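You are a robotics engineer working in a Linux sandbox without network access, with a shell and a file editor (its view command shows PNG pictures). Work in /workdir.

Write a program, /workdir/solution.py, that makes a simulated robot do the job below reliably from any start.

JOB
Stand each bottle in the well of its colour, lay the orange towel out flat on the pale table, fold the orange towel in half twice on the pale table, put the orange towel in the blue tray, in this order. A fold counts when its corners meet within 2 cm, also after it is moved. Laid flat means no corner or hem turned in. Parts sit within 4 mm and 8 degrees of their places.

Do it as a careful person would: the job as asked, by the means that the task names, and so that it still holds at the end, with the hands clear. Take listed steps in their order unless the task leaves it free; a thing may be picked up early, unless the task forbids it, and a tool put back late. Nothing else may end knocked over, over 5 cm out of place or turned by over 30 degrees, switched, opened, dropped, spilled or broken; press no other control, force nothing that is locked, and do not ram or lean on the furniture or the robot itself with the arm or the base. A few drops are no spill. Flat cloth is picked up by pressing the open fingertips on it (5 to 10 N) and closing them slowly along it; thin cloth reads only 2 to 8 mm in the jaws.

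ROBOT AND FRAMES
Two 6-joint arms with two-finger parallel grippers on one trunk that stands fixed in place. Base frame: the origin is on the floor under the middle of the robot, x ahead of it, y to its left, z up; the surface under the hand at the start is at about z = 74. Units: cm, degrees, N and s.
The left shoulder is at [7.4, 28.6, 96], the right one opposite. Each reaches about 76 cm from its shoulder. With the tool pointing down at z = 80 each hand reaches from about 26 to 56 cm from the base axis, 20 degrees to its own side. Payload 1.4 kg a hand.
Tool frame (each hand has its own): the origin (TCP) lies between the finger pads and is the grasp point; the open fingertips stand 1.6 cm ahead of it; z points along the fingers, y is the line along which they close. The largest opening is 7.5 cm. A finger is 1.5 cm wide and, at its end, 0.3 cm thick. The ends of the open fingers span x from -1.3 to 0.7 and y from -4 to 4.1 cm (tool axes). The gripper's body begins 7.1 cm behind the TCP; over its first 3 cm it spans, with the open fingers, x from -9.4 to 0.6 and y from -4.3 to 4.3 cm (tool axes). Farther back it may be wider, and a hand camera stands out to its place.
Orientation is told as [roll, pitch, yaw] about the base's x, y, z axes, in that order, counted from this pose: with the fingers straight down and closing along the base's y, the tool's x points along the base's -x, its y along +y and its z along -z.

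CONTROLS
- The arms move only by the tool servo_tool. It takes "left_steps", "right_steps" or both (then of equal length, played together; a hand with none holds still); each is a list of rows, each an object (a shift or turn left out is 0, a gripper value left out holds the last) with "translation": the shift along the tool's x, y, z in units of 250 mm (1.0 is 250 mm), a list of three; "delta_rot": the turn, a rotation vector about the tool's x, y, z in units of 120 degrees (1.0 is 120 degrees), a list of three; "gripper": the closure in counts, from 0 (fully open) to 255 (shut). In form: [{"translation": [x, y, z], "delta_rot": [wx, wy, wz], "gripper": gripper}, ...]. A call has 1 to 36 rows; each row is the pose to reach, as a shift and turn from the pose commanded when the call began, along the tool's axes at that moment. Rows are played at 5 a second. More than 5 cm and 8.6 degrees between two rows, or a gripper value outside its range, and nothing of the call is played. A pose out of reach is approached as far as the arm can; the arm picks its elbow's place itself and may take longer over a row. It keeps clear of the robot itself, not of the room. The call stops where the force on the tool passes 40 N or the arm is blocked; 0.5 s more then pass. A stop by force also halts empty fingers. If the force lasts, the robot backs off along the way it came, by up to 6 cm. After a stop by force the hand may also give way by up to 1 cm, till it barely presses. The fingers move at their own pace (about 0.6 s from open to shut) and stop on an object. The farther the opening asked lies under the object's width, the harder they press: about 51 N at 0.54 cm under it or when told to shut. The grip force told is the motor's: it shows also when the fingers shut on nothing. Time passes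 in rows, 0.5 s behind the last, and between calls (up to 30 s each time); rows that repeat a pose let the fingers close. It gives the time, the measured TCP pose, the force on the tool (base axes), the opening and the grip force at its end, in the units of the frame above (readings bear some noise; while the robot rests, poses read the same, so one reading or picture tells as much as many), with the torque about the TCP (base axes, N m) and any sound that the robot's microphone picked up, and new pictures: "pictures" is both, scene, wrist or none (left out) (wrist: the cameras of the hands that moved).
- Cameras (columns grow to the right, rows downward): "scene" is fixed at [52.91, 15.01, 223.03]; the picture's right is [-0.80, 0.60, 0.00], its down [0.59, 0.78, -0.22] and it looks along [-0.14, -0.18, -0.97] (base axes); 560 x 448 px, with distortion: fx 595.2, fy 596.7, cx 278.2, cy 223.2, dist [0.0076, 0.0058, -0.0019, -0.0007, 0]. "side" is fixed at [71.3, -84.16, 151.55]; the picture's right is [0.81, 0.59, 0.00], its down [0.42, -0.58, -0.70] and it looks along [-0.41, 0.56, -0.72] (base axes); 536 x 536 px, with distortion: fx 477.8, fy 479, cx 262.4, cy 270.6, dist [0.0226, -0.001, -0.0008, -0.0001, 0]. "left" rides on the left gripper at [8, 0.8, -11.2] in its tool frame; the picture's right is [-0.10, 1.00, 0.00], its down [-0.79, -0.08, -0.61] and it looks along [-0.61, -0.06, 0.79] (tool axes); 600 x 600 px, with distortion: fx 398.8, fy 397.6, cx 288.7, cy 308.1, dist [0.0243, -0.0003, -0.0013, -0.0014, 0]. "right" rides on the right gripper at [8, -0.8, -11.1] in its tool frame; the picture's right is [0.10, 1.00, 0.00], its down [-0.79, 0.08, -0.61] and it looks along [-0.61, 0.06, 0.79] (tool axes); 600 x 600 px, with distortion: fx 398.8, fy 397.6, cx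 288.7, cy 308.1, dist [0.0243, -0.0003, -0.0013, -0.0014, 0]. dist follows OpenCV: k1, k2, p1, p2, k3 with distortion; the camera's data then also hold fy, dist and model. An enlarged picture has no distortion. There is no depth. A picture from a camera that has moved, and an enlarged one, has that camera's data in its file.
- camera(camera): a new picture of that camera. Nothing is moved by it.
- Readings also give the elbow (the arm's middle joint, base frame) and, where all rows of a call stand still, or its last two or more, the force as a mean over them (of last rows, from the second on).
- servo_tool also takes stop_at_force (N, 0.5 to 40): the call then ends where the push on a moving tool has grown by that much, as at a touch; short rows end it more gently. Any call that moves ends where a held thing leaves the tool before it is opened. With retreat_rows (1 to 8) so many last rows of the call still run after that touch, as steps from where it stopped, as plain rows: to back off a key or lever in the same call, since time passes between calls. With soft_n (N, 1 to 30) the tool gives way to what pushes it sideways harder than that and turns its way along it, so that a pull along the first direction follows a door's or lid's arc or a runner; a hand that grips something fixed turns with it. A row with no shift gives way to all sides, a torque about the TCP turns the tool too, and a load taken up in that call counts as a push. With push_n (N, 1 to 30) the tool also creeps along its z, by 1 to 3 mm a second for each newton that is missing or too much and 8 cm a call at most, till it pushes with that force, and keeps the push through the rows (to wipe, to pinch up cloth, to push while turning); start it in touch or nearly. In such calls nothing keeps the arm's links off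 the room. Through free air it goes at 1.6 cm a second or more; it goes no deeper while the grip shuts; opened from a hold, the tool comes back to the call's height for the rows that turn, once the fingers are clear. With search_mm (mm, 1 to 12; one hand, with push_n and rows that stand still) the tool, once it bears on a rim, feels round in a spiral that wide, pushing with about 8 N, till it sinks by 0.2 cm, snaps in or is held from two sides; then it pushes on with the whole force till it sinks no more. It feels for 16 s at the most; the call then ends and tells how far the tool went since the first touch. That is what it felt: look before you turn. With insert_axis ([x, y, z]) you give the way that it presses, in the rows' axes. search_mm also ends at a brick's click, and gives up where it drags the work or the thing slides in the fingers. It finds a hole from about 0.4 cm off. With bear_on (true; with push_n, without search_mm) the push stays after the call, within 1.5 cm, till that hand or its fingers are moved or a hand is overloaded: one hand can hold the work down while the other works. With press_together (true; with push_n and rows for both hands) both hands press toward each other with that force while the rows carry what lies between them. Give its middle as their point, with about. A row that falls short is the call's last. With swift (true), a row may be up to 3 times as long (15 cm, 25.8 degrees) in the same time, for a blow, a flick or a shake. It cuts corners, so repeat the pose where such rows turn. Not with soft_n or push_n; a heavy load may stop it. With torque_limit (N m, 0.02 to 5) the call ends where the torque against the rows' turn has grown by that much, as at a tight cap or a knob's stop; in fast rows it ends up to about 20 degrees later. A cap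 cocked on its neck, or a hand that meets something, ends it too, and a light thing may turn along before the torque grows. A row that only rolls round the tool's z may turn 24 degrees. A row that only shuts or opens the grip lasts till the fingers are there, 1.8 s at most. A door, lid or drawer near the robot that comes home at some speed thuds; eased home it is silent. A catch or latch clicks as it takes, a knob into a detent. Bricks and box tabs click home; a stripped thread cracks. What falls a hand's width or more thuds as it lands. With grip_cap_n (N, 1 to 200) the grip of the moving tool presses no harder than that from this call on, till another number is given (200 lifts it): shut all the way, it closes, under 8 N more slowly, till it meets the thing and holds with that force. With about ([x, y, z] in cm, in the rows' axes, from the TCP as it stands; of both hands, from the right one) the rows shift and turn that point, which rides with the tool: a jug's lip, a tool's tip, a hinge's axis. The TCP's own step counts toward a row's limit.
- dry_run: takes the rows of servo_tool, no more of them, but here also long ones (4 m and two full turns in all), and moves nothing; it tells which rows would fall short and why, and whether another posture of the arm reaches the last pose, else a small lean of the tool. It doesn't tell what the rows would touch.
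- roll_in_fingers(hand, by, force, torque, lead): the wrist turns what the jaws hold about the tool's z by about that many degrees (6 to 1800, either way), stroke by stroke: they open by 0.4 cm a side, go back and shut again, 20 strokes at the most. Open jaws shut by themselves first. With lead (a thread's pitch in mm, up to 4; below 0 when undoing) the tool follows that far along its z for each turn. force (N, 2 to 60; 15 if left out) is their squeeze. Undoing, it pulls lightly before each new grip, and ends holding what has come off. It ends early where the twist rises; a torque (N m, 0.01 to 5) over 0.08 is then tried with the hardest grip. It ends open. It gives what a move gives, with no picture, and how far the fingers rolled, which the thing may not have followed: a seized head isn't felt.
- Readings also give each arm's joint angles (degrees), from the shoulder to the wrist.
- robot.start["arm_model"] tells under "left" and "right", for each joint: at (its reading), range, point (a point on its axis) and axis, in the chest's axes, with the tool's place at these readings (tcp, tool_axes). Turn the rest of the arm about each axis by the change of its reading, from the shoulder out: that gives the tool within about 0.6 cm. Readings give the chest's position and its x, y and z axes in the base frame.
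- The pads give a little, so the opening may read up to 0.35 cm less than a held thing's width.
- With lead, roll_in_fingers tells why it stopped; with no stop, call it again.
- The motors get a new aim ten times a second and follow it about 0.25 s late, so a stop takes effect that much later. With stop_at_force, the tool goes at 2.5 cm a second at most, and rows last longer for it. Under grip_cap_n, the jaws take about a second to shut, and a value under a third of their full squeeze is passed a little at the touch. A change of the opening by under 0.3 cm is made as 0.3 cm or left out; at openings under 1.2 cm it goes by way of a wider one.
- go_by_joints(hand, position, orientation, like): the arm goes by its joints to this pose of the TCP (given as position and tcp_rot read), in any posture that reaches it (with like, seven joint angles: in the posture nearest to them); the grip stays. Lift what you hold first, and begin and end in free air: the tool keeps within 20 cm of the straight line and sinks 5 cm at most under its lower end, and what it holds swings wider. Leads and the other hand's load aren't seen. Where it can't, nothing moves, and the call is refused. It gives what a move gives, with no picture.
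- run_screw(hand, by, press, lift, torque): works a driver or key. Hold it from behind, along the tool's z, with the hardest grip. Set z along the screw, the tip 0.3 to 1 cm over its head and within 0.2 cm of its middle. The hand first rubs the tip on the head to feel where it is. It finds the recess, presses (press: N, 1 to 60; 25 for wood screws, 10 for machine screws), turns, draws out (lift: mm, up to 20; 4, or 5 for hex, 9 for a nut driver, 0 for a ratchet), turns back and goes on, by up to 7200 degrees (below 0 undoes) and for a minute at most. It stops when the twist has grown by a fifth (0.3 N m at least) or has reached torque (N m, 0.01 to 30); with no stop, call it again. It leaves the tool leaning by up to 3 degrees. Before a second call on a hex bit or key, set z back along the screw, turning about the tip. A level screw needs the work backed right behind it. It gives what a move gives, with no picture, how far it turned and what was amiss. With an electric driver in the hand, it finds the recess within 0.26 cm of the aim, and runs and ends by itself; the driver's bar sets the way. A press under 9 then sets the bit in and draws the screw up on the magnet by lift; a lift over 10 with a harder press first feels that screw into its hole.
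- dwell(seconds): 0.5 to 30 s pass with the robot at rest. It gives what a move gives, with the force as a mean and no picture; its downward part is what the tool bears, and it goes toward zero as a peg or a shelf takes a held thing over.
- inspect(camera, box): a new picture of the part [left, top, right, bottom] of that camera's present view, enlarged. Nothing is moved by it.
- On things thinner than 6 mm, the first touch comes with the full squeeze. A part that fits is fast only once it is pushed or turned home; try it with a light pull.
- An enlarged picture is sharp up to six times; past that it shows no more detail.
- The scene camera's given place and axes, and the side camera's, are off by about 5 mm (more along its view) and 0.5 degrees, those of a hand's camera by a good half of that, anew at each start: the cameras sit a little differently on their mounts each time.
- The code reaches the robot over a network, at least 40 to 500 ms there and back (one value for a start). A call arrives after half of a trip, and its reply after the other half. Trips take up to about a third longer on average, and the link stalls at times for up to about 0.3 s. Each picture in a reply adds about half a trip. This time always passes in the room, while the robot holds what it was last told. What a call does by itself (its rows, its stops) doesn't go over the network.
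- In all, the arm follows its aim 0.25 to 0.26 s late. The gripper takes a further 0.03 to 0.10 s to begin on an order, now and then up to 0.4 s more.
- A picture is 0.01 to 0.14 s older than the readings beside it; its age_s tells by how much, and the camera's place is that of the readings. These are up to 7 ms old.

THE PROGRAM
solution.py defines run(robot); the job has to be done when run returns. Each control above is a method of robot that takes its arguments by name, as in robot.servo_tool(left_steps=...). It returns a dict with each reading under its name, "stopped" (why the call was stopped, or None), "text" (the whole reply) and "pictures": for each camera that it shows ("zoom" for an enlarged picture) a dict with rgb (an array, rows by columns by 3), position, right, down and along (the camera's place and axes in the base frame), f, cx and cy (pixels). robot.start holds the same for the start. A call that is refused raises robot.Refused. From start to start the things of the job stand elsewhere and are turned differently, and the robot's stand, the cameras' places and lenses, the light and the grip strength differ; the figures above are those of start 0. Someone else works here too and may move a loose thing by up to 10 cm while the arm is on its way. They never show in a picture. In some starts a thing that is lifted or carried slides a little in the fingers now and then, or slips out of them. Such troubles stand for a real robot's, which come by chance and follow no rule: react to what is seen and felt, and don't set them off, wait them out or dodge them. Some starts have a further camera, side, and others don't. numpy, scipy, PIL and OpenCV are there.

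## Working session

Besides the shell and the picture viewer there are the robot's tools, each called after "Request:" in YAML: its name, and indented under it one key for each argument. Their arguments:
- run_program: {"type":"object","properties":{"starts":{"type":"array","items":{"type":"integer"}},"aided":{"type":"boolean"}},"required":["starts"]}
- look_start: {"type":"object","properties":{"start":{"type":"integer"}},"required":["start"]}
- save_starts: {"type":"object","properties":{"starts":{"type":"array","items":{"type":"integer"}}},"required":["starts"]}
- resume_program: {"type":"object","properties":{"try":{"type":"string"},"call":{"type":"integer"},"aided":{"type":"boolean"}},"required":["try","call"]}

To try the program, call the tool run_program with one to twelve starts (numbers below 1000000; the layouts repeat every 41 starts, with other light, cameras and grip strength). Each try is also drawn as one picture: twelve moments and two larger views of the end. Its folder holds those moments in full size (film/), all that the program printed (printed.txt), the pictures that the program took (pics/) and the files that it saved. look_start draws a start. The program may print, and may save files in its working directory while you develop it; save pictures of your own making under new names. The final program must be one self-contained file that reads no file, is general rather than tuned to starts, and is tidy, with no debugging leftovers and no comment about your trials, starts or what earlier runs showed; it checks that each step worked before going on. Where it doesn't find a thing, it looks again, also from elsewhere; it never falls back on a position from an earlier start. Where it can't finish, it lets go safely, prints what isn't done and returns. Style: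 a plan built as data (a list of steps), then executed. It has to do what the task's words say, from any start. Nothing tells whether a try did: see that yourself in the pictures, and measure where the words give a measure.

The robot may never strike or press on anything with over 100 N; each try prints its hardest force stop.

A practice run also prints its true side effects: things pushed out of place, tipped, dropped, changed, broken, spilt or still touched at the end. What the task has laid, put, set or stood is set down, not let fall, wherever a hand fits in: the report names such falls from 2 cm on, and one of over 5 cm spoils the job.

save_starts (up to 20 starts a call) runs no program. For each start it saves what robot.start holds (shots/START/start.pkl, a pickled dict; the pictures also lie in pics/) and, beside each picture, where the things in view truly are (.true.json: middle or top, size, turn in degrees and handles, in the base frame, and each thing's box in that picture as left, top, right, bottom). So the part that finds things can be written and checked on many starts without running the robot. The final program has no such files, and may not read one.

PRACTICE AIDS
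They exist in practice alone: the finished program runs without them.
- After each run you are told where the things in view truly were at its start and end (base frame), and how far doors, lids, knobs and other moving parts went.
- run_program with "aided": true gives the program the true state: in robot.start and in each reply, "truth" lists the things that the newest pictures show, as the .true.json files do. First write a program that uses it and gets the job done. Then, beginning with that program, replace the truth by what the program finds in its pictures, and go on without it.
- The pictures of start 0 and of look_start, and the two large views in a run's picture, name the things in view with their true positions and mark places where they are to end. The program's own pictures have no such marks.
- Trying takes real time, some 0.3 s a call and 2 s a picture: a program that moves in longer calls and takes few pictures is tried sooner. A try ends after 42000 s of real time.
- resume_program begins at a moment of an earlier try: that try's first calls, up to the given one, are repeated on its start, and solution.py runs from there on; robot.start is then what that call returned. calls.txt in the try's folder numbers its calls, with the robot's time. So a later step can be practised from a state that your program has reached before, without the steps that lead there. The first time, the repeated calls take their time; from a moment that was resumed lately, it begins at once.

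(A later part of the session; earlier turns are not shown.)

```bash
cd /workdir; sed -n 330,645p src/p8_towel.py
```

```text
    dbg("span", slack, hand_span(rig) - 0.7)  #dbg
    dbg_side(rig, 32)  #dbg
    return hand_span(rig) - 0.7


def take_short_edge(rig, room, lane, unfolding):
    """Go from corner to corner of the crumpled towel, up to a short edge; gives the yaws and span.

    The hand that came second leads the next time, since its side of the towel hangs out best.
    """
    spot = placed(lane, [5, 12 * HANDS[room.lead], 0])
    tips = tips_near(room.towel, spot, 9) + list(room.towel.points[::30])
    # With both fingertips on the cloth, a pinch takes the top layer alone and so undoes folds.
    high, yaw = take_tip(rig, room, lane, [room.lead, opposite(room.lead)], tips, 7.2 if unfolding else 4.3)
    for _ in range(5):
        low = room.lead = opposite(high)
        dbg_cap()  #dbg
        yaws = {high: yaw, low: CAUGHT}
        hang(rig, room, lane, high, yaw)
        catch_lowest(rig, room, low)
        diagonal = hand_span(rig) > 43.5
        tip_over(rig, room, lane, yaws, high)
        if diagonal:
            yaws[low] = exchange_corner(rig, room, lane, yaws, low)
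            span = stretch(rig, room, lane, yaws)
            if 20.5 < span < 31.5:
                return yaws, span
        else:
            high, yaw = trail_corner(rig, room, lane, low)
    raise Trouble("no short edge of the towel came to hand")


def shake_out(rig, room, lane, yaws, span):
    """Lay the hanging towel away from the robot, so that its free end lies open."""
    for speed, rest, places in LAYING_AWAY:
        carry(rig, [station(yaws, lane, *place, span, 0, 60) for place in places], room.obstacles(),
              speed=speed, rest=rest)
    let_go(rig, dict.fromkeys(yaws, -lane.R[:, 0]), room.obstacles())


def hand_span(rig):
    return norm(rig.arms["left"].tip - rig.arms["right"].tip)


def lift_edge(rig, room, lane, corners):
    """Lift the towel by the corners of its near edge; gives the hands' yaws, and their span when taut."""
    line, pinches, then = edge_between(*corners), {}, {}
    for (hand, side), corner in zip(HANDS.items(), corners):
        anchor = corner + line.R @ [3.5, -2.7 * side, LAYER]
        pinches[hand] = Pinch(anchor, bearing(line.R[:, 0]) - side * SPLAY, 5.8, 1.5)
        end = Pose(placed(lane, local(line, anchor) + 3 * UP), lane.R)
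        then[hand] = joined(end, inverted(Pose(anchor, line.R)))
    poses, pinned = take_corners(rig, room, corners, pinches, then, 6)
    yaws = {hand: yaw_to_cloth(pinches[hand], poses[hand]) for hand in HANDS}
    span = TOWEL_WIDTH + 0.8 - (corners[0] - pinned["left"] + pinned["right"] - corners[1]) @ line.R[:, 1]
    carry(rig, [station(yaws, line, 4, 9, span, -SPLAY, 30), station(yaws, line, 8, 28, span, -SPLAY / 2, 45)],
          room.obstacles(), speed=16)
    return yaws, span


def draw_out(rig, room, lane, yaws, span):
    """Set the hanging towel's free end down far away, and draw the rest back to the robot."""
    over, obstacles = partial(station, yaws, lane), room.obstacles()
    reach = next(ahead for ahead in np.arange(52, 0, -0.5) if all(
        norm((placed(lane, [ahead, side * span / 2, 0]) - shoulder(hand))[:2]) < HIGH_REACH
        for hand, side in HANDS.items()))
    carry(rig, [over(26, 47, span, 0, 60), over(reach, 45.5, span, 0, 60)], obstacles, speed=16, rest=4)
    carry(rig, [over(reach - back, height, span, 0, 60) for back, height in ((0, 43.3), (3, 41.3), (7, 38.5))],
          obstacles, speed=6)
    carry(rig, [over(reach - 19, 27, span, -10, 45), over(max(reach - 30, 14), 16, span, -20, 30),
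                over(9.3, 7, span, -SPLAY, 20), over(3.4, 1.6, span, -SPLAY, 15)],
          obstacles + [PLATE_BERTH._replace(rounding=3.8)], speed=11)
    dbg_hold(rig)  #dbg
    let_go(rig, {hand: -lane.R @ heading(-side * SPLAY) for hand, side in HANDS.items()},
           obstacles, (0.7, 1.8))


def flatten_towel(rig, room):
    """Hanging free opens one end of the towel, so it is laid out one way and then the other."""
    lane, edge = plan_lane(room.obstacles())[1], room.laid != "folded" and open_edge(room.towel)
    room.tries["edge"] += 1
    if edge and room.tries["edge"] == 2:
        slide_towel(rig, room, edge_between(*edge), 0, [6],
                    [((5, aside), (5, -aside)) for aside in (11, 9)])
        survey_towel(rig, room)
        return
    if edge and room.tries["edge"] < 5:
        yaws, span = lift_edge(rig, room, lane, edge)
        lay_out = draw_out if room.laid is shake_out else shake_out
    else:
        unfolding, room.laid = room.laid == "folded", None
        yaws, span = take_short_edge(rig, room, lane, unfolding)
        lay_out = shake_out
    room.laid, room.tries["edge"] = lay_out, 0
    lay_out(rig, room, lane, yaws, span)
    dbg("LAID", lay_out.__name__)  #dbg
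    survey_towel(rig, room)


def lies_flat(room):
    sharp = [corner for corner in find_corners(room.towel) if corner.flaw < 8]
    return len(sharp) == 4 and has_size(room, WHOLE_WIDTH, WHOLE_LENGTH, 1.2)


# ---------------------------------------------------------------- folding and putting away

WHOLE_LENGTH, WHOLE_WIDTH = (43.5, 46.2), (27.8, 31.6)
HALF_LENGTH, HALF_WIDTH = (20.0, 23.8), (11.5, 16.9)

# A fold lifts so many layers, with pinches (depth, opening, tilt) that are set in from the sides.
# The hands rise to the places (ahead, height) of lift, then follow arc to where the far edge is,
# and end short of it and to its left.
Fold = namedtuple("Fold", "layers pinch insets lift arc short aside")
# The second fold leaves the inner layers too long by the way round its crease. The first one is laid
# aside by half of that, so that both pairs of corners share it.
FIRST_FOLD = Fold(1, (5.2, 6.7, 3.0), (-2.7, 2.7), [(0, 9), (-3.5, 20)],
                  [(-18, 16), (-9, 13.5), (-3, 6.5)], (0.3, 1.4), 0.25)
SECOND_FOLD = Fold(2, (4.6, 6.7, 6.5), (-2.4, 2.0), [(2, 6), (6, 8.5)],
                   [(-10, 10.5), (-5, 8.5), (-2, 4.5)], (0.2, 0.4), -0.35)
SHARES = np.linspace(0, 1, 7)
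TUNE = dict(depth=5.6, aside=-3.0, splay=0, opening=7.4, tilt=15, first=12, dabs=())


def plan_slide(rig, obstacles, frames, twist, spots):
    """The cost and the hands' ways for sliding the towel through frames by two spots on it."""
    yaw, lean, later = combinations(range(-180, 180, 15), *[range(-36, 37, 12)] * 2)[..., None]
    R = attitude(yaw + SHARES * twist, lean + SHARES * (later - lean))
    ways = {hand: tip_pose(frames.p + frames.R @ at_height(spot, 2 * LAYER), R)
            for hand, spot in zip(HANDS, spots)}
    return best_pair(ways, {
        hand: (np.hypot(lean, later)[:, 0] / 30) ** 2
        + awkwardness(rig, hand, way, obstacles, 6.0).max(1)
        + awkwardness(rig, hand, aloft(chosen(way, np.s_[:, 0])), obstacles, 6.0)
        for hand, way in ways.items()})


def slide_towel(rig, room, now, facing, places, holds, inward=0.0):
    """Press open fingers on the towel, and slide it to one of these places by one of these holds.

    It turns in the middle of the lane, if need be only part of the way, and then goes inward
    by a share of the way to the robot's middle.
    """
    obstacles, plans = room.obstacles(), []
    lane = plan_lane(obstacles)[1]
    for part, ahead, spots in itertools.product((1, 0.5), places, holds):
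        twist = part * wrapped(bearing(lane.R[:, 0]) + facing - bearing(now.R[:, 0]))
        path = (np.outer(np.minimum(2 * SHARES, 1), placed(lane, [ahead, 0, 0]) - now.p)
                + np.outer(SHARES ** 3, [0, min(-inward * lane.p[1], 3) * (part == 1), 0]))
        frames = Pose(now.p + path, turn("z", SHARES * twist) @ now.R)
        plans.append(plan_slide(rig, obstacles, frames, twist, spots))
        dbg("slide", spots, twist, plans[-1][0], {h: (yaw_of(w.R)[[0, -1]], w.R[[0, -1], 2, 0]) for h, w in plans[-1][1].items()})  #dbg
        if plans[-1][0] < 4:
            break
    cost, ways = min(plans, key=lambda plan: plan[0])
    if np.isinf(cost):
        raise Trouble("the towel cannot be slid from where it lies")
    hover(rig, {hand: chosen(way, 0) for hand, way in ways.items()}, obstacles, 6.0)
    rig.travel({hand: [chosen(way, 0)] for hand, way in ways.items()}, speed=8, loaded=True)
    rig.travel({hand: [chosen(way, k) for k in (0, 0, 0, *range(len(way.p)))]
                for hand, way in ways.items()}, speed=5, push_n=2)
    rig.move({hand: [shifted(arm.aim, 2.5 * UP)] for hand, arm in rig.arms.items()})


def turn_towel(rig, room):
    """Slide the halved towel round, so that its hems lie to the right."""
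    sheet = fit_sheet(room.towel)
    facing = bearing(sheet.pose.R[:, 0]) - 90 * (sheet.sides[0] < sheet.sides[1])
    slide_towel(rig, room, frame(sheet.pose.p, facing), -95, (17.8, 15.5),
                [((-7.5, 10.5), (7.5, -10.5)), ((-8, 6), (7.5, -11.5))], 0.22)
    survey_towel(rig, room, 2 * LAYER)


def edge_pinches(fold, corners):
    """The pinches at the towel's near corners, and the motion that takes each to the fold's end."""
    near, (depth, opening, tilt), pinches, then = edge_between(*corners[:2]), fold.pinch, {}, {}
    for hand, corner, inset, pitch in zip(HANDS, corners, fold.insets, (20, 0)):
        anchor = corner + near.R @ [depth, inset, fold.layers * LAYER]
        pinches[hand] = Pinch(anchor, bearing(near.R[:, 0]), opening, tilt)
        end = Pose(anchor + near.R @ [TOWEL_WIDTH - 2 * depth, 0, 2], near.R @ turn("y", -pitch))
        then[hand] = joined(end, inverted(Pose(anchor, near.R)))
    return pinches, then


def fold_over(rig, room, fold):
    """Lay the towel's near edge on its far one.

    The hands turn about the line between them only, or the edge would go slack and ruck up.
    """
    sheet, obstacles, height = fit_sheet(room.towel), room.obstacles(), fold.layers * LAYER
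    near, width = edge_between(*sheet.corners[:2]), max(sheet.sides[0], sheet.sides[2] - 0.5)
    pinches, then = edge_pinches(fold, sheet.corners)
    poses, pinned = take_corners(rig, room, sheet.corners, pinches, then, 1.5)
    dbg("layers", [a.opening for a in rig.arms.values()], [(pinned[h] - c) @ near.R for h, c in zip(HANDS, sheet.corners)])  #dbg
    if min(arm.opening for arm in rig.arms.values()) < 0.42 * (fold.layers - 1):
        raise Trouble("a layer of the towel was left behind")
    held, span = edge_between(*pinned.values()), norm(pinned["left"] - pinned["right"]) + 0.3
    room.laid = "folded"

    def arc(line, places):
        return [({hand: Pose(placed(line, [ahead, side * span / 2, rise]), line.R @ held.R.T @ poses[hand].R)
                  for hand, side in HANDS.items()}, 5) for ahead, rise in places]

    carry(rig, arc(held, fold.lift), obstacles, 0.03, speed=12)
    view = rig.look(placed(near, rectangle(30, 38) + [26, 0, 0]))
    far = find_far_edge(find_towel(view, partial(behind_arms, rig), height), near, sheet.sides[2] + 0.3)
    dbg("far edge", far.p, local(edge_between(*sheet.corners[[3, 2]]), far.p), bearing(far.R[:, 0]) - bearing(sheet.corners[3] - sheet.corners[2]) + 90)  #dbg
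    dbg_side(rig, 18)  #dbg
    end = edge_between(*(
        placed(far, (pinned[hand] - corner) @ near.R * [-1, 1, 0] + [-short, side * width / 2 + fold.aside, 0])
        for (hand, side), corner, short in zip(HANDS.items(), sheet.corners, fold.short)))
    carry(rig, arc(end, fold.arc), obstacles, 0.03, speed=10)
    carry(rig, arc(end, [(0, 0.8 + 2 * height)]), obstacles, 0.03, speed=5)
    dbg_hold(rig, True)  #dbg
    let_go(rig, dict.fromkeys(HANDS, far.R[:, 0]), obstacles, (2.2, 3.3))
    room.packet_facing = 90.0
    survey_towel(rig, room, 2 * height)


def lies_in_reach(rig, room, fold):
    """Whether the towel lies well for a fold; with each attempt, less is asked."""
    pinches, then = edge_pinches(fold, fit_sheet(room.towel).corners)
    room.tries[fold.layers] += 1
    dbg("in reach", fold.layers, plan_pinches(rig, pinches, room.obstacles(), 1.5, then, play=5)[0])  #dbg
    return plan_pinches(rig, pinches, room.obstacles(), 1.5, then, play=5)[0] < 12 * room.tries[fold.layers]


def halve_towel(rig, room):
    """Fold the flat towel, or first nudge it away from the robot if the hands need the room."""
    if lies_in_reach(rig, room, FIRST_FOLD):
        fold_over(rig, room, FIRST_FOLD)
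    else:
        slide_towel(rig, room, fit_sheet(room.towel).pose, 0, [23.0],
                    [((ahead, 10), (ahead, -10)) for ahead in (10, 7, 4)])
        survey_towel(rig, room)


def quarter_towel(rig, room):
    if lies_in_reach(rig, room, SECOND_FOLD):
        fold_over(rig, room, SECOND_FOLD)
    else:
        turn_towel(rig, room)


def has_size(room, across, ahead, ragged=2.4):
    """Whether the towel is a neat rectangle whose sides are within these bounds."""
    sheet = fit_sheet(room.towel)
    least, most = np.transpose(2 * [across, ahead])
    return sheet.ragged < ragged and np.all((least < sheet.sides) & (sheet.sides < most))


def is_turned(room):
    return has_size(room, HALF_LENGTH, WHOLE_WIDTH) and abs(bearing(fit_sheet(room.towel).pose.R[:, 0])) < 25


def is_halved(room):
    return has_size(room, WHOLE_WIDTH, HALF_LENGTH) or has_size(room, HALF_LENGTH, WHOLE_WIDTH)


def is_quartered(room, ragged=2.4):
    return has_size(room, HALF_LENGTH, HALF_WIDTH, ragged) or has_size(room, HALF_WIDTH, HALF_LENGTH, ragged)


def is_stowed(room):
    inside = np.all(abs(local(room.tray, room.towel.points))[:, :2] < TRAY_SIZE[:2] / 2)
    return inside and is_quartered(room, 4)


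def tray_walls(tray):
    length, width, height = TRAY_SIZE
    return [slab(shifted(tray, tray.R @ [x * length / 2, y * width / 2, 0]),
                 np.array([abs(y) * length, abs(x) * width, height]) + 0.2)
            for x, y in ((1, 0), (-1, 0), (0, 1), (0, -1))]


def put_in_tray(rig, room):
    """Lift the folded towel by all its hems, and lay it along the tray toward the robot."""
    hand, obstacles, corners = "right", room.obstacles(), fit_sheet(room.towel).corners
    hems = max((edge_between(corners[k - 1], corners[k]) for k in range(4)),
               key=lambda edge: edge.R[:, 0] @ heading(room.packet_facing))
    depth, aside = TUNE["depth"], TUNE["aside"]
    pinch = Pinch(placed(hems, [depth, aside, 3.3 * LAYER]), bearing(hems.R[:, 0]) + TUNE["splay"], TUNE["opening"], TUNE["tilt"])
    later = Pose(placed(room.tray, [-11, 0, 3]), room.tray.R)
    cost, poses = plan_pinches(rig, {hand: pinch}, obstacles, 2, {hand: joined(later, inverted(hems))})
    dbg("hems", cost, yaw_of(poses[hand].R), poses[hand].R[:, 2])  #dbg
    if np.isinf(cost):
        raise Trouble("the folded towel is out of reach")
    hover(rig, poses, obstacles, pinch.opening)
    confirm_towel(rig, room, hand, hems.p + 3 * UP)
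    pinched = pinch_cloth(rig, {hand: pinch}, poses)[hand]
    dbg("layers", rig.arms[hand].opening, local(hems, pinched))  #dbg
    dbg_hold(rig, True)  #dbg

    def along(line, *places):
        return [({hand: Pose(placed(line, [ahead, aside, height]), line.R @ hems.R.T @ poses[hand].R)}, 15)
                for ahead, height in places]

    carry(rig, along(hems, (depth + 2, 11), (depth + 6, 18), (depth + 10, 25)), obstacles, speed=10)
    dbg_hold(rig, True)  #dbg
    for _ in range(3):
        tray, obstacles = room.tray, room.obstacles(but=["tray"]) + tray_walls(room.tray)
        carry(rig, along(tray, (TUNE["first"], 25)), obstacles, speed=12)
        survey_tray(rig, room)
        if norm(room.tray.p - tray.p) < 2:
            break
    dbg_side(rig, 18)  #dbg
    first, last = TUNE["first"], depth - 14
    carry(rig, along(room.tray, (first, 19), (first - 4, 16)), obstacles, speed=5)
    dbg_side(rig, 18)  #dbg
    carry(rig, along(room.tray, (last + 8, 11), (last + 3.5, 5), (last + 2, 2.8), (last, 2.6)), obstacles, speed=6)
    dbg_hold(rig, True)  #dbg
    let_go(rig, {hand: -room.tray.R @ heading(TUNE["splay"])}, obstacles, TUNE["dabs"])
    survey_towel(rig, room, 4 * LAYER)
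```

```bash
cd /workdir; cat src/p6_towel_see.py src/p7_cloth.py
```

```text
# ---------------------------------------------------------------- seeing the towel

TOWEL_LENGTH, TOWEL_WIDTH, LAYER = 44.8, 29.8, 0.6
# Points of the outline, anticlockwise and a quarter of a cm apart, and which of them are truly
# the towel's edge rather than that of the picture or of an arm.
Outline = namedtuple("Outline", "points sure")
# inward halves the corner; flaw is near 0 where it is square and sharp, with straight sides.
Corner = namedtuple("Corner", "point inward angle flaw")
# Corners and sides run anticlockwise from the near left; ragged is the outline's distance from them.
Sheet = namedtuple("Sheet", "pose corners sides ragged")


def find_towel(view, hidden, height=LAYER):
    """The towel's outline in a view; hidden tells which points of the table cannot be seen."""
    orange = coloured(view, "orange")
    parts = patches(morph(mask_from_above(view, orange, TABLE), cv2.MORPH_OPEN, 3), 900)
    if not parts:
        raise Trouble("the orange towel is not in sight")
    extent = TABLE.point(np.argwhere(parts[0]))
    grid = Grid(extent.min(0) - 5, extent.max(0) + 5, 0.08)
    mask = morph(mask_from_above(view, orange, grid, TABLE_Z + 0.7 * height), cv2.MORPH_OPEN, 2)
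    contours = cv2.findContours(mask.astype(np.uint8), cv2.RETR_EXTERNAL, cv2.CHAIN_APPROX_NONE)[0]
    points = smoothed(grid.point(max(contours, key=cv2.contourArea)[:, 0, ::-1]), 2)
    along = np.r_[0, np.cumsum(norm(np.diff(points, axis=0)))]
    points = np.stack([np.interp(np.arange(0, along[-1], 0.25), along, v) for v in points.T], -1)
    beside = points + 0.7 * unit(np.cross(np.roll(points, -2, 0) - np.roll(points, 2, 0), UP))
    on_wood = minimum_filter1d(sample(wooden(view), view.pixel(beside)), 7, mode="wrap") > 0.9
    return Outline(points, view.shows(points, 4) & (on_wood | ~hidden(points)))


def smoothed(loop, sigma):
    return gaussian_filter1d(loop, sigma, axis=0, mode="wrap")


def area_within(points):
    return np.cross(points, np.roll(points, -1, 0))[:, 2].sum() / 2


def find_corners(outline):
    """All places where the outline juts out."""
    loop = smoothed(outline.points, 1.2)
    near, middle, far = (np.array([np.roll(loop, -k, 0), np.roll(loop, k, 0)]) for k in (4, 10, 16))
    sides = unit(far - near)
    angle = (bearing(sides[1]) - bearing(sides[0])) % 360
    bent = norm(np.cross(middle - near, sides)).sum(0)
    blunt = norm(np.cross(outline.points - near, sides)).sum(0)
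    flaw = ((angle - 88) / 15) ** 2 + (bent / 0.2) ** 2 + (np.maximum(blunt - 0.25, 0) / 0.3) ** 2
    jut = (bearing(middle[1] - loop) - bearing(middle[0] - loop)) % 360
    peaks = ((jut == minimum_filter1d(jut, 21, mode="wrap")) & (jut < 155)
             & minimum_filter1d(outline.sure, 17, mode="wrap"))
    inward = unit(np.cross(UP, middle[0] - middle[1]))
    return [Corner(outline.points[k], inward[k], angle[k], flaw[k]) for k in np.flatnonzero(peaks)]


def sight_lowest(view):
    """The line of sight to the lowest point of the hanging towel, if that is in view."""
    mask = morph(coloured(view, "orange"), cv2.MORPH_OPEN, 3)
    for part in patches(mask, 1500):
        rays = unit(view.ray(np.argwhere(part)[:, ::-1]))
        if rays[:, 2].max() > 0.4:
            dbg_lowest(view, mask, unit(rays[rays[:, 2] < rays[:, 2].min() + 0.015].mean(0)))  #dbg
            return view.pose.p, unit(rays[rays[:, 2] < rays[:, 2].min() + 0.015].mean(0))
    return None


def crossing(sights, guess):
    """The point nearest to lines of sight, and by how much they miss it; guess settles what they leave open."""
    def misses(point):
        return np.array([np.cross(point - eye, ray) for eye, ray in sights])

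    point = least_squares(lambda point: np.append(misses(point), 0.06 * (point - guess)[:2]), guess).x
    return point, norm(misses(point)).max()


def edge_between(left, right):
    """A frame in the middle of an edge, with its y toward the left end."""
    return frame(at_height((left + right) / 2, TABLE_Z), bearing(left - right) - 90)


def fit_sheet(outline):
    """The four-sided figure that is nearest to an outline."""
    facing = (cv2.minAreaRect(outline.points[:, :2].astype(np.float32))[2] + 45) % 90 - 45
    corners = outline.points[(outline.points @ heading(facing + 135 + 90 * np.arange(4)).T).argmax(0)]
    sides = np.roll(corners, -1, 0) - corners
    inside = np.cross(unit(sides), outline.points[:, None] - corners)[..., 2].min(1)
    facing = bearing(sides[1] - sides[3] + np.cross(UP, sides[0] - sides[2]))
    return Sheet(frame(corners.mean(0), facing), corners, norm(sides), abs(inside).max())


def find_far_edge(outline, near, width):
    """The frame of the edge that stays on the table while the one at near is lifted."""
    points = outline.points[outline.sure]
    points = points[local(near, points)[:, 0] > 12]
    if len(points) < 40:
        raise Trouble("the towel's far edge is not in sight")
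    guess = Pose(placed(near, [np.percentile(local(near, points)[:, 0], 85), 0, 0]), near.R)
    points = points[local(guess, points)[:, 0] > -9]
    spread = np.array([5, 2, 0, 0, 0, 8])

    def misses(values):
        seen = local(moved(guess, values * spread), points)
        return np.r_[np.maximum(seen[:, 0], abs(seen[:, 1]) - width / 2) / 0.3, values]

    return moved(guess, spread * least_squares(misses, np.zeros(6), loss="soft_l1").x)


# ---------------------------------------------------------------- handling cloth

EMPTY_JAWS = 0.03
SPLAY = 36.0
TILTS = combinations(*[range(-105, 106, 15)] * 3).T
TILTS = TILTS[norm(TILTS) <= 106]
PLATE_BERTH = OWN_BODY[0]._replace(rounding=1.5)

# One finger pins the cloth at the anchor. The other starts outside it, lower by the tilt, and
# sweeps along the bearing inward. Without drift, both sweep toward each other.
Pinch = namedtuple("Pinch", "anchor inward opening tilt drift", defaults=[1])


def best_pair(poses, costs):
    """The least cost for one or both hands, and the pose or row of poses that each takes for it."""
    if len(poses) == 1:
        (hand, total), = costs.items()
        return total.min(), {hand: chosen(poses[hand], total.argmin())}
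    few = {hand: np.argsort(costs[hand])[:90] for hand in HANDS}
    (left, radii), (right, _) = (arm_balls(hand, chosen(poses[hand], few[hand]), HAND_ROOM)
                                 for hand in HANDS)
    gap = norm(left[:, None, ..., :7, None, :] - right[..., None, :7, :]) - radii[:7, None] - radii[:7]
    total = (costs["left"][few["left"], None] + costs["right"][few["right"]]
             + tightness(gap.reshape(*gap.shape[:2], -1).min(-1)))
    picks = np.unravel_index(total.argmin(), total.shape)
    return total.min(), {hand: chosen(poses[hand], few[hand][k]) for hand, k in zip(HANDS, picks)}


def to_inner_finger(pinch, R):
    return R[..., 1] * np.sign(R[..., 1] @ heading(pinch.inward))[..., None]


def closed_to(pinch, pose, width):
    """The pose at which jaws that have closed to this width keep to the anchor and to the table."""
    drift = pinch.drift * (pinch.opening - width) / 2
    return shifted(pose, drift * to_inner_finger(pinch, pose.R) * [1, 1, -1])


def plan_pinches(rig, pinches, obstacles, freedom, then=None, yaws=(90, -90), leans=range(-30, 43, 6),
                 play=20):
    """The cost and the hands' poses for their pinches.

    freedom tells how far the jaws may turn. then gives each hand a motion that is to follow, and
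    play how far they may turn during that.
    """
    off, flip, lean = combinations(freedom * np.arange(-2, 3) / 1.5, yaws, leans)
    poses, costs, obstacles = {}, {}, obstacles + [PLATE_BERTH]
    for hand, pinch in pinches.items():
        R = (attitude(pinch.inward + flip + off, 0, -np.sign(flip) * pinch.tilt)
             @ turn_by(np.outer(lean, [0, -1, 0])))
        tips = pinch.anchor - pinch.opening / 2 * to_inner_finger(pinch, R)
        # A leaning finger stands on one corner of its end.
        tips += 0.5 * R[..., 0] * np.clip(3 * R[:, 2:, 0], -1, 1)
        poses[hand] = low = tip_pose(tips, R)
        other = rig.arms[opposite(hand)].aim if len(pinches) == 1 else None
        costs[hand] = (off / freedom) ** 2 + (lean / 25) ** 2 + sum(
            awkwardness(rig, hand, pose, obstacles, opening, other) / 2.5 for pose, opening in (
                (aloft(low), pinch.opening), (shifted(low, 7 * UP), pinch.opening),
                (low, pinch.opening), (closed_to(pinch, low, 1.0), 1.0)))
        if then:
            later = awkwardness(rig, hand, joined(then[hand], low), obstacles)
            change = np.hypot(np.subtract.outer(off + flip, off + flip), np.subtract.outer(lean, lean))
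            costs[hand] += np.minimum((later + (change / play) ** 2).min(1), 30)
    return best_pair(poses, costs)


def hover(rig, poses, obstacles, opening):
    """Bring open hands a little over their poses, from above."""
    approach(rig, {hand: aloft(pose) for hand, pose in poses.items()}, obstacles, opening=opening)
    rig.travel({hand: [shifted(pose, z * UP) for z in (7, 5)] for hand, pose in poses.items()})


def gather(rig, pinches, poses):
    """Press open fingertips on the cloth, and close them along it."""
    opening = pinches[next(iter(poses))].opening
    widths = np.r_[[opening] * 4, np.arange(opening, 1.2, -0.5), 0]
    # Rows in which a hand stands still would each wait for the fingers.
    ways = {hand: [shifted(closed_to(pinches[hand], pose, width), 0.12 * (1 - k % 2) * pose.R[:, 0])
                   for k, width in enumerate(widths)] for hand, pose in poses.items()}
    down = unit(sum(-UP @ pose.R for pose in poses.values()))
    pressing = {"push_n": 6, "insert_axis": down.tolist()}
    stopped = rig.move(ways, opening=widths, **pressing)
    if stopped and all(rig.arms[hand].opening > opening - 1 for hand in poses):
        stopped = rig.move(ways, opening=widths, loaded=True)
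    if stopped:
        rig.set_jaws(poses, 0.0, **pressing)


def pinch_cloth(rig, pinches, poses, together=False, lift=3.5):
    """Pinch cloth up from above; gives the point of it that each hand pinned."""
    rig.travel({hand: [shifted(pose, z * UP) for z in (2.5, 1, 0)] for hand, pose in poses.items()},
               loaded=True)
    for group in [poses] if together else [{hand: pose} for hand, pose in poses.items()]:
        gather(rig, pinches, group)
    pinned = {hand: rig.arms[hand].tip for hand in poses}
    rig.travel({hand: [Pose(rig.arms[hand].pose.p + lift * UP, pose.R)]
                for hand, pose in poses.items()}, speed=8)
    check_hold(rig, poses)
    return pinned


def holding(rig):
    return [hand for hand, arm in rig.arms.items() if EMPTY_JAWS < arm.opening < 3]


def check_hold(rig, hands):
    for hand in hands:
        if hand not in holding(rig):
            raise Trouble(f"the {hand} hand holds no cloth")


def pursue(rig, ways, **options):
    """Lead hands through their waypoints, going on where a pose between two of them falls short."""
    hand = next(iter(ways))
    for _ in range(4):
        path = stacked([rig.arms[hand].aim] + ways[hand]).p
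        stopped = rig.move(ways, **options)
        if stopped != OUT_OF_REACH:
            break
        away = norm(path - rig.arms[hand].pose.p)
        passed = np.argmin(away[:-1] + away[1:] - norm(np.diff(path, axis=0)))
        ways = {name: way[passed:] for name, way in ways.items()}
    return stopped


def carry(rig, stations, obstacles, pitching=0.5, **options):
    """Lead held cloth through stations.

    A station is ({hand: the fingertip's place with the tool's axes}, how far these may turn).
    pitching is what a turn about the line between the hands costs, as against other turns.
    """
    poses = {hand: arm.aim for hand, arm in rig.arms.items()}
    ways, obstacles = {hand: [] for hand in stations[0][0]}, obstacles + [PLATE_BERTH]
    for tips, freedom in stations:
        between = unit(tips["left"].p - tips["right"].p) if len(tips) > 1 else np.zeros(3)
        tilts = TILTS @ turn("z", -bearing(between))
        turned = (norm(tilts) ** 2 + (pitching - 1) * (tilts @ between) ** 2) / freedom ** 2
        choices, costs = {}, {}
        for hand, tip in tips.items():
            choices[hand] = tip_pose(tip.p, turn_by(tilts) @ tip.R)
            motion = norm(inverse(hand, choices[hand]) - inverse(hand, poses[hand]))
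            other = None if len(tips) > 1 else poses[opposite(hand)]
            costs[hand] = (turned + (motion / 120) ** 2
                           + awkwardness(rig, hand, choices[hand], obstacles, other=other))
        cost, best = best_pair(choices, costs)
        dbg("  carry", [(h[0], tips[h].p, turn_vector(best[h].R @ tips[h].R.T).round()) for h in tips], cost)  #dbg
        if np.isinf(cost):
            raise Trouble("the cloth cannot be carried there")
        poses.update(best)
        for hand in tips:
            ways[hand].append(best[hand])
    stopped = pursue(rig, ways, loaded=len(ways) > 1, **options)
    if stopped and (stopped == OUT_OF_REACH or "stop_at_force" not in options):
        raise Trouble(stopped)
    check_hold(rig, ways)


def station(yaws, line, ahead, height, span, splay, freedom, lean=0.0):
    """Hands over a line on the table; splay turns their jaws toward the corners' diagonals.

    ahead, height, splay and lean are for both hands alike, or pairs for the left and the right one.
    """
    rows = np.transpose(np.broadcast_arrays(ahead, [span / 2, -span / 2], height, splay, lean))
    return {hand: Pose(placed(line, row[:3]),
                       line.R @ turn("y", -row[4]) @ attitude(yaws[hand] + HANDS[hand] * row[3]))
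            for hand, row in zip(HANDS, rows) if hand in yaws}, freedom


def paired(hand, own, other):
    """A hand's own value and the other hand's, as a pair for the left and the right one."""
    return (own, other) if hand == "left" else (other, own)


def yaw_to_cloth(pinch, pose):
    return 90 * np.sign(wrapped(yaw_of(pose.R) - pinch.inward))


def let_go(rig, outward, obstacles, dabs=()):
    """Open the jaws with the inner fingers at rest, and leave each the way that its hem points.

    On their way these fingers dab the hem down, at the given distances.
    """
    aims, widths = {hand: rig.arms[hand].aim for hand in outward}, np.arange(1.5, 5.6)

    def leg(hand, width, along, rise):
        aim = aims[hand]
        drift = aim.R[:, 1] * np.sign(aim.R[:, 1] @ outward[hand])
        pose = shifted(aim, drift * (width - 0.5) / 2 + along * outward[hand] + rise * UP)
        lowest = placed(pose, FINGERTIP)[2] - abs(drift[2]) * width / 2
        return shifted(pose, max(TABLE_Z + 0.9 - lowest, 0) * UP)

    def room_along(hand, way):
        return min(clearance(hand, stacked(way), obstacles + [PLATE_BERTH], widths[-1]).min(), 0.3)

    rig.move({hand: [leg(hand, w, 0, 0) for w in widths] for hand in aims}, opening=widths, loaded=True)
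    # A hem that is to be dabbed at its very end is first left free to spring open.
    path = [(0, 2.2), (dabs[0] - 1, 1)] if dabs and dabs[0] > 1 else []
    path += [(at + 0.2 * k, rise) for at in dabs for k, rise in enumerate((0.2, -1.1, -1.1, 0.3))]
    path += [(dabs[-1] + 1, 2), (dabs[-1] + 1.2, 4)] if dabs else [(0.6, 0.3), (1, 2), (1.5, 4)]
    rig.move({hand: max(([leg(hand, widths[-1], share * along, rise) for along, rise in path]
                         for share in (1, 0.5, 0)), key=partial(room_along, hand)) for hand in aims},
             speed=8, loaded=True)
    raise_hands(rig, obstacles, outward)
```

```bash
cd /workdir; cat src/p1_base.py
```

```text
"""Stand five bottles in their wells, then flatten, fold and put away a towel.

All lengths are in cm and all angles in degrees, in the robot's base frame.
The arms are first calibrated against the scene camera, using the grain of the table.
run() then builds the plan as a list of steps and carries it out, checking each step.
"""
import contextlib
import itertools
from collections import Counter, namedtuple
from functools import partial

import cv2
import numpy as np
from scipy.ndimage import gaussian_filter1d, minimum_filter1d
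from scipy.optimize import least_squares, linear_sum_assignment
from scipy.spatial.transform import Rotation

TABLE_Z = 74.0
UP = np.array([0.0, 0.0, 1.0])
HANDS = {"left": 1, "right": -1}
FINGERS_DOWN = np.diag([-1.0, 1.0, -1.0])
FULL_OPENING = 7.5
FINGERTIP = np.array([-0.1, 0.0, 1.6])
WRIST = np.array([-4.4, 0.0, -16.63])
UPPER_ARM, FOREARM, FOREARM_BEND, WRIST_LINK = 26.4, 25.224, 13.76, 7.4
JOINT_RANGE = np.array([[-140, 140], [-88, 118], [20, 175], [-88, 88], [-88, 88], [-118, 118]])
# The wrist follows only while it is bent by no more than this beyond the elbow.
WRIST_OVER_ELBOW = 39.0
TRAVEL_Z = 88.0

Pose = namedtuple("Pose", "p R")


class Trouble(Exception):
    """An attempt did not go as planned."""


# ---------------------------------------------------------------- geometry

def turn(axes, degrees):
    return Rotation.from_euler(axes, degrees, degrees=True).as_matrix()


def turn_by(vector):
    turns = Rotation.from_rotvec(np.reshape(vector, (-1, 3)), degrees=True)
    return turns.as_matrix().reshape(*np.shape(vector), 3)


def turn_vector(matrix):
    return Rotation.from_matrix(matrix).as_rotvec(degrees=True)


def norm(v):
    return np.linalg.norm(v, axis=-1)


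def unit(v):
    return np.asarray(v, float) / np.maximum(norm(v), 1e-9)[..., None]


def heading(degrees):
    a = np.radians(degrees)
    return np.stack([np.cos(a), np.sin(a), 0 * a], -1)


def bearing(v):
    return np.degrees(np.arctan2(v[..., 1], v[..., 0]))


def wrapped(degrees):
    return (degrees + 180) % 360 - 180


def at_height(p, z):
    p = np.asarray(p, float)
    return np.stack([p[..., 0], p[..., 1], 0 * p[..., 0] + z], -1)


def attitude(yaw, lean=0.0, side=0.0):
    """Axes of a tool turned by yaw, whose fingers lean toward yaw and to the left of that."""
    yaw, lean, side = np.broadcast_arrays(yaw, lean, side)
    return (turn_by(yaw[..., None] * UP) @ turn_by(np.stack([side, -lean, 0 * yaw], -1))
            @ FINGERS_DOWN)


def yaw_of(R):
    M = R @ FINGERS_DOWN
    return np.degrees(np.arctan2(M[..., 1, 0] - M[..., 0, 1], M[..., 0, 0] + M[..., 1, 1]))


def combinations(*values):
    return np.array(list(itertools.product(*values)), float).T


def tip_pose(tip, R):
    return Pose(np.asarray(tip, float) - R @ FINGERTIP, R)


def frame(origin, facing):
    return Pose(np.asarray(origin, float), turn("z", facing))


def shifted(pose, by):
    return Pose(pose.p + by, pose.R)


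def placed(pose, points):
    return pose.p + np.asarray(points, float) @ pose.R.T


def chosen(poses, index):
    return Pose(poses.p[index], poses.R[index])


def stacked(poses):
    return Pose(*map(np.array, zip(*poses)))


def local(pose, points):
    return (points - pose.p) @ pose.R


def circle(radius, z=0.0, count=24):
    return radius * heading(np.arange(count) * 360 / count) + z * UP


def rectangle(length, width):
    return np.array([[1, 1, 0], [-1, 1, 0], [-1, -1, 0], [1, -1, 0]]) * [length / 2, width / 2, 0]


# ---------------------------------------------------------------- arm model

def shoulder(hand):
    return np.array([6.0, 30.0 * HANDS[hand], 96.0])


def skeleton(hand, q):
    """The elbow, the forearm's end, the wrist's motor and the tool's pose at joint angles q."""
    pitch = q[..., 1] + q[..., 2] + q[..., 3] - 180
    out = heading(q[..., 0])

    def link(length, degrees):
        a = np.radians(degrees)[..., None]
        return length * (np.sin(a) * out + np.cos(a) * UP)

    elbow = shoulder(hand) + 2 * out + link(UPPER_ARM, q[..., 1])
    end = elbow + link(FOREARM, q[..., 1] + q[..., 2] - FOREARM_BEND)
    wrist = end - link(WRIST_LINK, pitch)
    R = (turn_by(q[..., :1] * UP) @ turn_by(np.multiply.outer(pitch, [0, 1, 0]))
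         @ turn_by(q[..., 4:5] * [1, 0, 0]) @ turn_by(q[..., 5:] * UP) @ FINGERS_DOWN)
    return elbow, end, wrist + link(6.3, pitch + 90), Pose(wrist - R @ WRIST, R)


def forward(hand, q):
    return skeleton(hand, np.asarray(q, float))[3]


def inverse(hand, pose):
    """Joint angles for a pose; one that is too far away gives a straight elbow."""
    w = pose.p + pose.R @ WRIST - shoulder(hand)
    swing = bearing(w)
    M = turn_by(-swing[..., None] * UP) @ pose.R @ FINGERS_DOWN
    pitch = np.arctan2(M[..., 0, 2], M[..., 2, 2])
    tilt = -np.arcsin(np.clip(M[..., 1, 2], -1, 1))
    roll = np.arctan2(M[..., 1, 0], M[..., 1, 1])
    r = norm(w[..., :2]) + WRIST_LINK * np.sin(pitch) - 2
    z = w[..., 2] + WRIST_LINK * np.cos(pitch)
    cosine = (r * r + z * z - UPPER_ARM ** 2 - FOREARM ** 2) / (2 * UPPER_ARM * FOREARM)
    bend = np.arccos(np.clip(cosine, -1, 1))
    lift = np.arctan2(r, z) - np.arctan2(FOREARM * np.sin(bend), UPPER_ARM + FOREARM * np.cos(bend))
    bend = bend + np.radians(FOREARM_BEND)
    return np.degrees(np.stack(
        [np.radians(swing), lift, bend, np.pi + pitch - lift - bend, tilt, roll], -1))


def joint_slack(q):
    """Degrees left before the first joint comes to its end; below 0 is out of reach."""
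    return np.minimum(np.minimum(q - JOINT_RANGE[:, 0], JOINT_RANGE[:, 1] - q).min(-1),
                      WRIST_OVER_ELBOW + q[..., 2] - q[..., 3])


def joint_errors(q, errors):
    """True minus read joint angles: six zero offsets, and the sag of four joints."""
    lift, fore, pitch, tilt = np.radians(
        [q[..., 1], q[..., 1] + q[..., 2] - FOREARM_BEND, q[..., 1:4].sum(-1) - 180, q[..., 4]])
    lever = np.sin(fore) - 0.35 * np.sin(pitch)
    load = np.stack([0 * lift, (np.sin(lift) + lever) / 2, lever, -np.sin(pitch),
                     -np.sin(tilt) * np.cos(pitch), 0 * lift], -1)
    return errors[:6] + load * np.r_[0, errors[6:10], 0]


# Six joint offsets, four sags, and the shift and turn of the hand camera on its mount.
USUAL_ERRORS = np.r_[np.zeros(6), 0, 0.45, 0.55, 0.13, np.zeros(6)]
ERROR_SPREAD = np.r_[1.2, 0.7, 0.9, 2, 2, 2, [0.25] * 4, [0.22] * 3, [0.25] * 3]


class Arm:
    """One arm: converts between true poses and those that its motors read and are told."""

    def __init__(self, hand, reading):
        self.hand = hand
        self.errors = USUAL_ERRORS
        self.take(reading)
        self.told = self.read
        view = View.of(reading["pictures"][hand])
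        self.mount = Pose(local(self.read, view.pose.p), self.read.R.T @ view.pose.R)
        self.camera = View(view.rgb, view.K, self.mount)

    def take(self, reading):
        self.read = Pose(np.array(reading[self.hand + "_position"], float),
                         turn("xyz", reading[self.hand + "_tcp_rot"]) @ FINGERS_DOWN)
        self.opening = reading[self.hand + "_grip_width"]
        self.force = np.array(reading[self.hand + "_force"], float)

    def truly(self, pose, errors=None):
        q = inverse(self.hand, pose)
        return forward(self.hand, q + joint_errors(q, self.errors if errors is None else errors))

    def joints_for(self, pose):
        q = inverse(self.hand, pose)
        return q - joint_errors(q, self.errors)

    def slack(self, pose):
        return joint_slack(self.joints_for(pose))

    def command(self, pose):
        """The pose to tell the motors so that the tool truly comes to this one, or nearest."""
        q = self.joints_for(pose)
        bend = max(0, JOINT_RANGE[2, 0] - q[2], (q[3] - q[2] - WRIST_OVER_ELBOW) / 1.5)
        q[1:4] += [-bend / 2, bend, -bend / 2]
        return forward(self.hand, np.clip(q, *(JOINT_RANGE + [0.3, -0.3]).T))

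    def camera_pose(self, read, errors):
        tool = self.truly(read, errors)
        return Pose(tool.p + tool.R @ (self.mount.p + errors[10:13]),
                    tool.R @ turn_by(errors[13:16]) @ self.mount.R)

    @property
    def pose(self):
        return self.truly(self.read)

    @property
    def aim(self):
        return self.truly(self.told)

    @property
    def tip(self):
        return placed(self.pose, FINGERTIP)

    def between(self, a, b, fractions):
        """Poses on the way from a to b: straight where the joints allow it."""
        t = np.asarray(fractions)[:, None]
        line = a.p + t * (b.p - a.p)
        straight = Pose(line, a.R @ turn_by(t * turn_vector(a.R.T @ b.R)))
        qa, qb = inverse(self.hand, a), inverse(self.hand, b)
        swung = forward(self.hand, qa + t * (qb - qa))
        least = min(0.2, joint_slack(qa), joint_slack(qb)) - 0.1
        for way in (straight, Pose(line, swung.R)):
            if joint_slack(inverse(self.hand, way)).min() >= least:
                return way
        return swung


# ---------------------------------------------------------------- pictures

class Grid:
    """A level raster: its rows run along x and its columns along y."""

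    def __init__(self, low, high, step):
        self.low, self.step = np.array(low[:2], float), step
        self.shape = tuple(np.ceil((np.array(high[:2]) - self.low) / step).astype(int))

    @classmethod
    def around(cls, centre, radius, step):
        return cls(np.asarray(centre) - radius, np.asarray(centre) + radius, step)

    def point(self, cells, z=TABLE_Z):
        return at_height(self.low + self.step * np.asarray(cells, float), z)

    def points(self, z=TABLE_Z):
        return self.point(np.moveaxis(np.indices(self.shape), 0, -1), z)

    def corners(self, z=TABLE_Z):
        return self.point(np.array([[0, 0], [0, 1], [1, 1], [1, 0]]) * self.shape, z)

    def pixel(self, points):
        return ((np.asarray(points)[..., :2] - self.low) / self.step)[..., ::-1]


class View:
    """A picture freed of distortion, with the pose of its camera."""

    def __init__(self, rgb, K, pose):
        self.rgb, self.K, self.pose = rgb, K, pose
        self.balance = np.ones(3)

    @classmethod
    def of(cls, picture):
        K = np.array([[picture["f"], 0, picture["cx"]],
                      [0, picture.get("fy", picture["f"]), picture["cy"]], [0, 0, 1]], float)
        rgb = np.ascontiguousarray(picture["rgb"], np.uint8)
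        if picture.get("dist") is not None:
            rgb = cv2.undistort(rgb, K, np.array(picture["dist"], float))
        axes = np.array([picture[k] for k in ("right", "down", "along")], float).T
        return cls(rgb, K, Pose(np.array(picture["position"], float), axes))

    def pixel(self, points):
        seen = local(self.pose, np.asarray(points, float)) @ self.K.T
        return seen[..., :2] / np.maximum(seen[..., 2:], 1e-3)

    def ray(self, pixels):
        return at_height(pixels, 1) @ np.linalg.inv(self.K).T @ self.pose.R.T

    def point(self, pixels, z):
        ray = self.ray(pixels)
        return self.pose.p + ray * (z - self.pose.p[2]) / np.minimum(ray[..., 2:], -1e-3)

    def table_points(self):
        return self.point(np.indices(self.rgb.shape[1::-1]).T, TABLE_Z)

    def shows(self, points, border=0):
        px = self.pixel(points)
        return np.all((px >= border) & (px < np.array(self.rgb.shape[1::-1]) - 1 - border), -1)

    def from_above(self, image, grid, z=TABLE_Z):
        """The image, as it falls on a grid at height z."""
        H = self.K @ self.pose.R.T @ np.c_[[0, grid.step, 0], [grid.step, 0, 0],
                                           grid.point([0, 0], z) - self.pose.p]
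        flat = cv2.warpPerspective(image, H, grid.shape[::-1],
                                   flags=cv2.INTER_LINEAR | cv2.WARP_INVERSE_MAP)
        rows, columns = np.ogrid[:grid.shape[0], :grid.shape[1]]
        flat[H[2, 0] * columns + H[2, 1] * rows + H[2, 2] < 1] = 0
        return flat


def sample(image, pixels):
    pixels = np.asarray(pixels, np.float32)
    flat = pixels.reshape(-1, pixels.shape[-2] if pixels.ndim > 1 else 1, 2)
    values = cv2.remap(np.asarray(image, np.float32), flat, None, cv2.INTER_LINEAR)
    return values.reshape(pixels.shape[:-1] + image.shape[2:])


def blurred(image, sigma):
    return cv2.GaussianBlur(np.asarray(image, np.float32), (0, 0), sigma)


def morph(mask, operation, radius):
    disc = cv2.getStructuringElement(cv2.MORPH_ELLIPSE, (2 * radius + 1,) * 2)
    return cv2.morphologyEx(mask.astype(np.uint8), operation, disc) > 0


def hull_mask(shape, pixels):
    mask = np.zeros(shape[:2], np.uint8)
    corners = np.round(np.clip(pixels, -9000, 9000)).astype(np.int32).reshape(-1, 2)
    return cv2.fillConvexPoly(mask, cv2.convexHull(corners), 1) > 0


def patches(mask, least=1):
    """The connected parts of a mask with at least so many pixels, the largest first."""
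    count, labels, stats, _ = cv2.connectedComponentsWithStats(mask.astype(np.uint8))
    areas = stats[:, cv2.CC_STAT_AREA]
    return [labels == k for k in 1 + np.argsort(-areas[1:count])[:12] if areas[k] >= least]


# ---------------------------------------------------------------- the robot

OUT_OF_REACH = "out of reach"


class Rig:
    """The robot's controls in terms of true poses and calibrated views."""

    def __init__(self, robot):
        self.robot = robot
        self.arms = {hand: Arm(hand, robot.start) for hand in HANDS}
        self.scene = View.of(robot.start["pictures"]["scene"])
        self.balance = {camera: np.ones(3) for camera in ("scene", *HANDS)}

    def call(self, control, **arguments):
        try:
            reply = getattr(self.robot, control)(**arguments)
        except self.robot.Refused as refusal:
            raise Trouble(f"{control} was refused: {refusal}") from None
        for arm in self.arms.values():
            if arm.hand + "_position" in reply:
                arm.take(reply)
        return reply

    def look(self, points):
        """An enlarged scene picture that takes in these points."""
        px = self.scene.pixel(points)
        size = np.array(self.scene.rgb.shape[1::-1])
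        span = size * np.clip((np.ptp(px, axis=0) / size).max(), 1 / 6, 1)
        corner = np.clip((px.min(0) + px.max(0) - span) / 2, 0, size - span)
        if span[0] > 0.9 * size[0]:
            picture = self.call("camera", camera="scene")["pictures"]["scene"]
        else:
            box = [int(v) for v in (*corner, *(corner + span))]
            picture = self.call("inspect", camera="scene", box=box)["pictures"]["zoom"]
        view = View.of(picture)
        view.pose, view.balance = self.scene.pose, self.balance["scene"]
        dbg_view(self, view, "scene")  #dbg
        return view

    def look_around(self, centre, radius):
        return self.look(centre + circle(radius))

    def hand_view(self, hand):
        view = View.of(self.call("camera", camera=hand)["pictures"][hand])
        arm = self.arms[hand]
        view.pose, view.balance = arm.camera_pose(arm.read, arm.errors), self.balance[hand]
        dbg_view(self, view, hand)  #dbg
        return view

    def commands(self, ways, speed):
        """For each hand, the poses to tell it row by row so that it passes its waypoints."""
        rows = {hand: [] for hand in ways}
        now = {hand: self.arms[hand].told for hand in ways}

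        def told(hand, goal, count):
            arm = self.arms[hand]
            return arm.between(now[hand], arm.command(goal), np.linspace(0, 1, count + 1))

        def excess(leg):
            angles = norm(turn_vector(leg.R[:-1].transpose(0, 2, 1) @ leg.R[1:]))
            return max(norm(np.diff(leg.p, axis=0)).max() / min(speed / 5, 4.8), angles.max() / 8.3)

        for goals in zip(*ways.values()):
            count = 12
            for attempt in range(6):
                legs = [told(hand, goal, count) for hand, goal in zip(ways, goals)]
                worst = max(map(excess, legs))
                if attempt and worst <= 1:
                    break
                count = max(1, int(np.ceil(count * worst)))
            for hand, leg in zip(ways, legs):
                rows[hand] += [Pose(p, R) for p, R in zip(leg.p[1:], leg.R[1:])]
                now[hand] = rows[hand][-1]
        return rows

    def steps(self, hand, poses, openings=None):
        origin = self.arms[hand].told
        steps = [{"translation": (local(origin, pose.p) / 25).tolist(),
                  "delta_rot": (turn_vector(origin.R.T @ pose.R) / 120).tolist()} for pose in poses]
        for step, opening in zip(steps, [] if openings is None else openings):
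            step["gripper"] = int(round(255 * np.clip(1 - opening / FULL_OPENING, 0, 1)))
        return steps

    def move(self, ways, speed=23.0, opening=None, rest=0, loaded=False, **options):
        """Lead hands through their waypoints together; gives the reason if that was cut short.

        opening is one width for all rows, or a list of widths for the first rows.
        loaded tells that the hands press or pull, and so may rest away from their aim.
        """
        rows = self.commands(ways, speed)
        count = max(len(next(iter(rows.values()))), np.size(opening)) + rest
        rows = {hand: poses + poses[-1:] * (count - len(poses)) for hand, poses in rows.items()}
        if opening is not None:
            opening = np.pad(np.atleast_1d(opening), (0, count), "edge")
        for first in range(0, count, 36):
            part = slice(first, first + 36)
            widths = None if opening is None else opening[part]
            steps = {hand + "_steps": self.steps(hand, rows[hand][part], widths) for hand in rows}
            reply = self.call("servo_tool", **steps, **options)
            stopped = OUT_OF_REACH if OUT_OF_REACH in reply["text"] else reply["stopped"]
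            for hand in rows:
                arm, goal = self.arms[hand], rows[hand][part][-1]
                if norm(arm.read.p - goal.p) > 1.5 and not (stopped or loaded or options):
                    self.call("dwell", seconds=0.8)
                dbg_move(self, hand, goal, reply, options)  #dbg
                missed = (norm(arm.read.p - goal.p) > 0.45
                          or norm(turn_vector(goal.R.T @ arm.read.R)) > 1.5)
                unturned = norm(turn_vector(goal.R.T @ arm.told.R)) < 1
                if stopped or "push_n" in options or missed and not loaded:
                    arm.told = Pose(arm.read.p, goal.R if options and unturned else arm.read.R)
                else:
                    arm.told = goal
            if stopped:
                return stopped
        return None

    def travel(self, ways, **options):
        """A move that has to run to its end."""
        stopped = self.move(ways, **options)
        if stopped:
            raise Trouble(stopped)

    def go(self, hand, *poses, **options):
        self.travel({hand: poses}, **options)

    def settle(self, hand, goal, tolerance):
        """Make up for what friction and sag leave between a hand and its goal, short of a touch."""
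        arm = self.arms[hand]
        for _ in range(4):
            miss, twist = goal.p - arm.pose.p, turn_vector(goal.R @ arm.pose.R.T)
            there = norm(miss * [1, 1, 0.5]) < tolerance and norm(twist) < 12 * tolerance
            if there or miss[2] < -0.25 and arm.force[2] > 5:
                break
            self.go(hand, Pose(arm.aim.p + 0.8 * miss, turn_by(0.6 * twist) @ arm.aim.R))

    def set_jaws(self, hands, opening, **options):
        return self.move({hand: [self.arms[hand].aim] for hand in hands}, opening=opening,
                         **options)

    def allows(self, hand, poses):
        """Whether the robot's own check finds these poses in reach, one after the other."""
        arm = self.arms[hand]
        steps = self.steps(hand, [arm.command(pose) for pose in poses])
        try:
            text = self.call("dry_run", **{hand + "_steps": steps})["text"]
        except Trouble:
            return False
        dbg("dry run", poses[-1].p, text)  #dbg
        return "fall short" not in text
```

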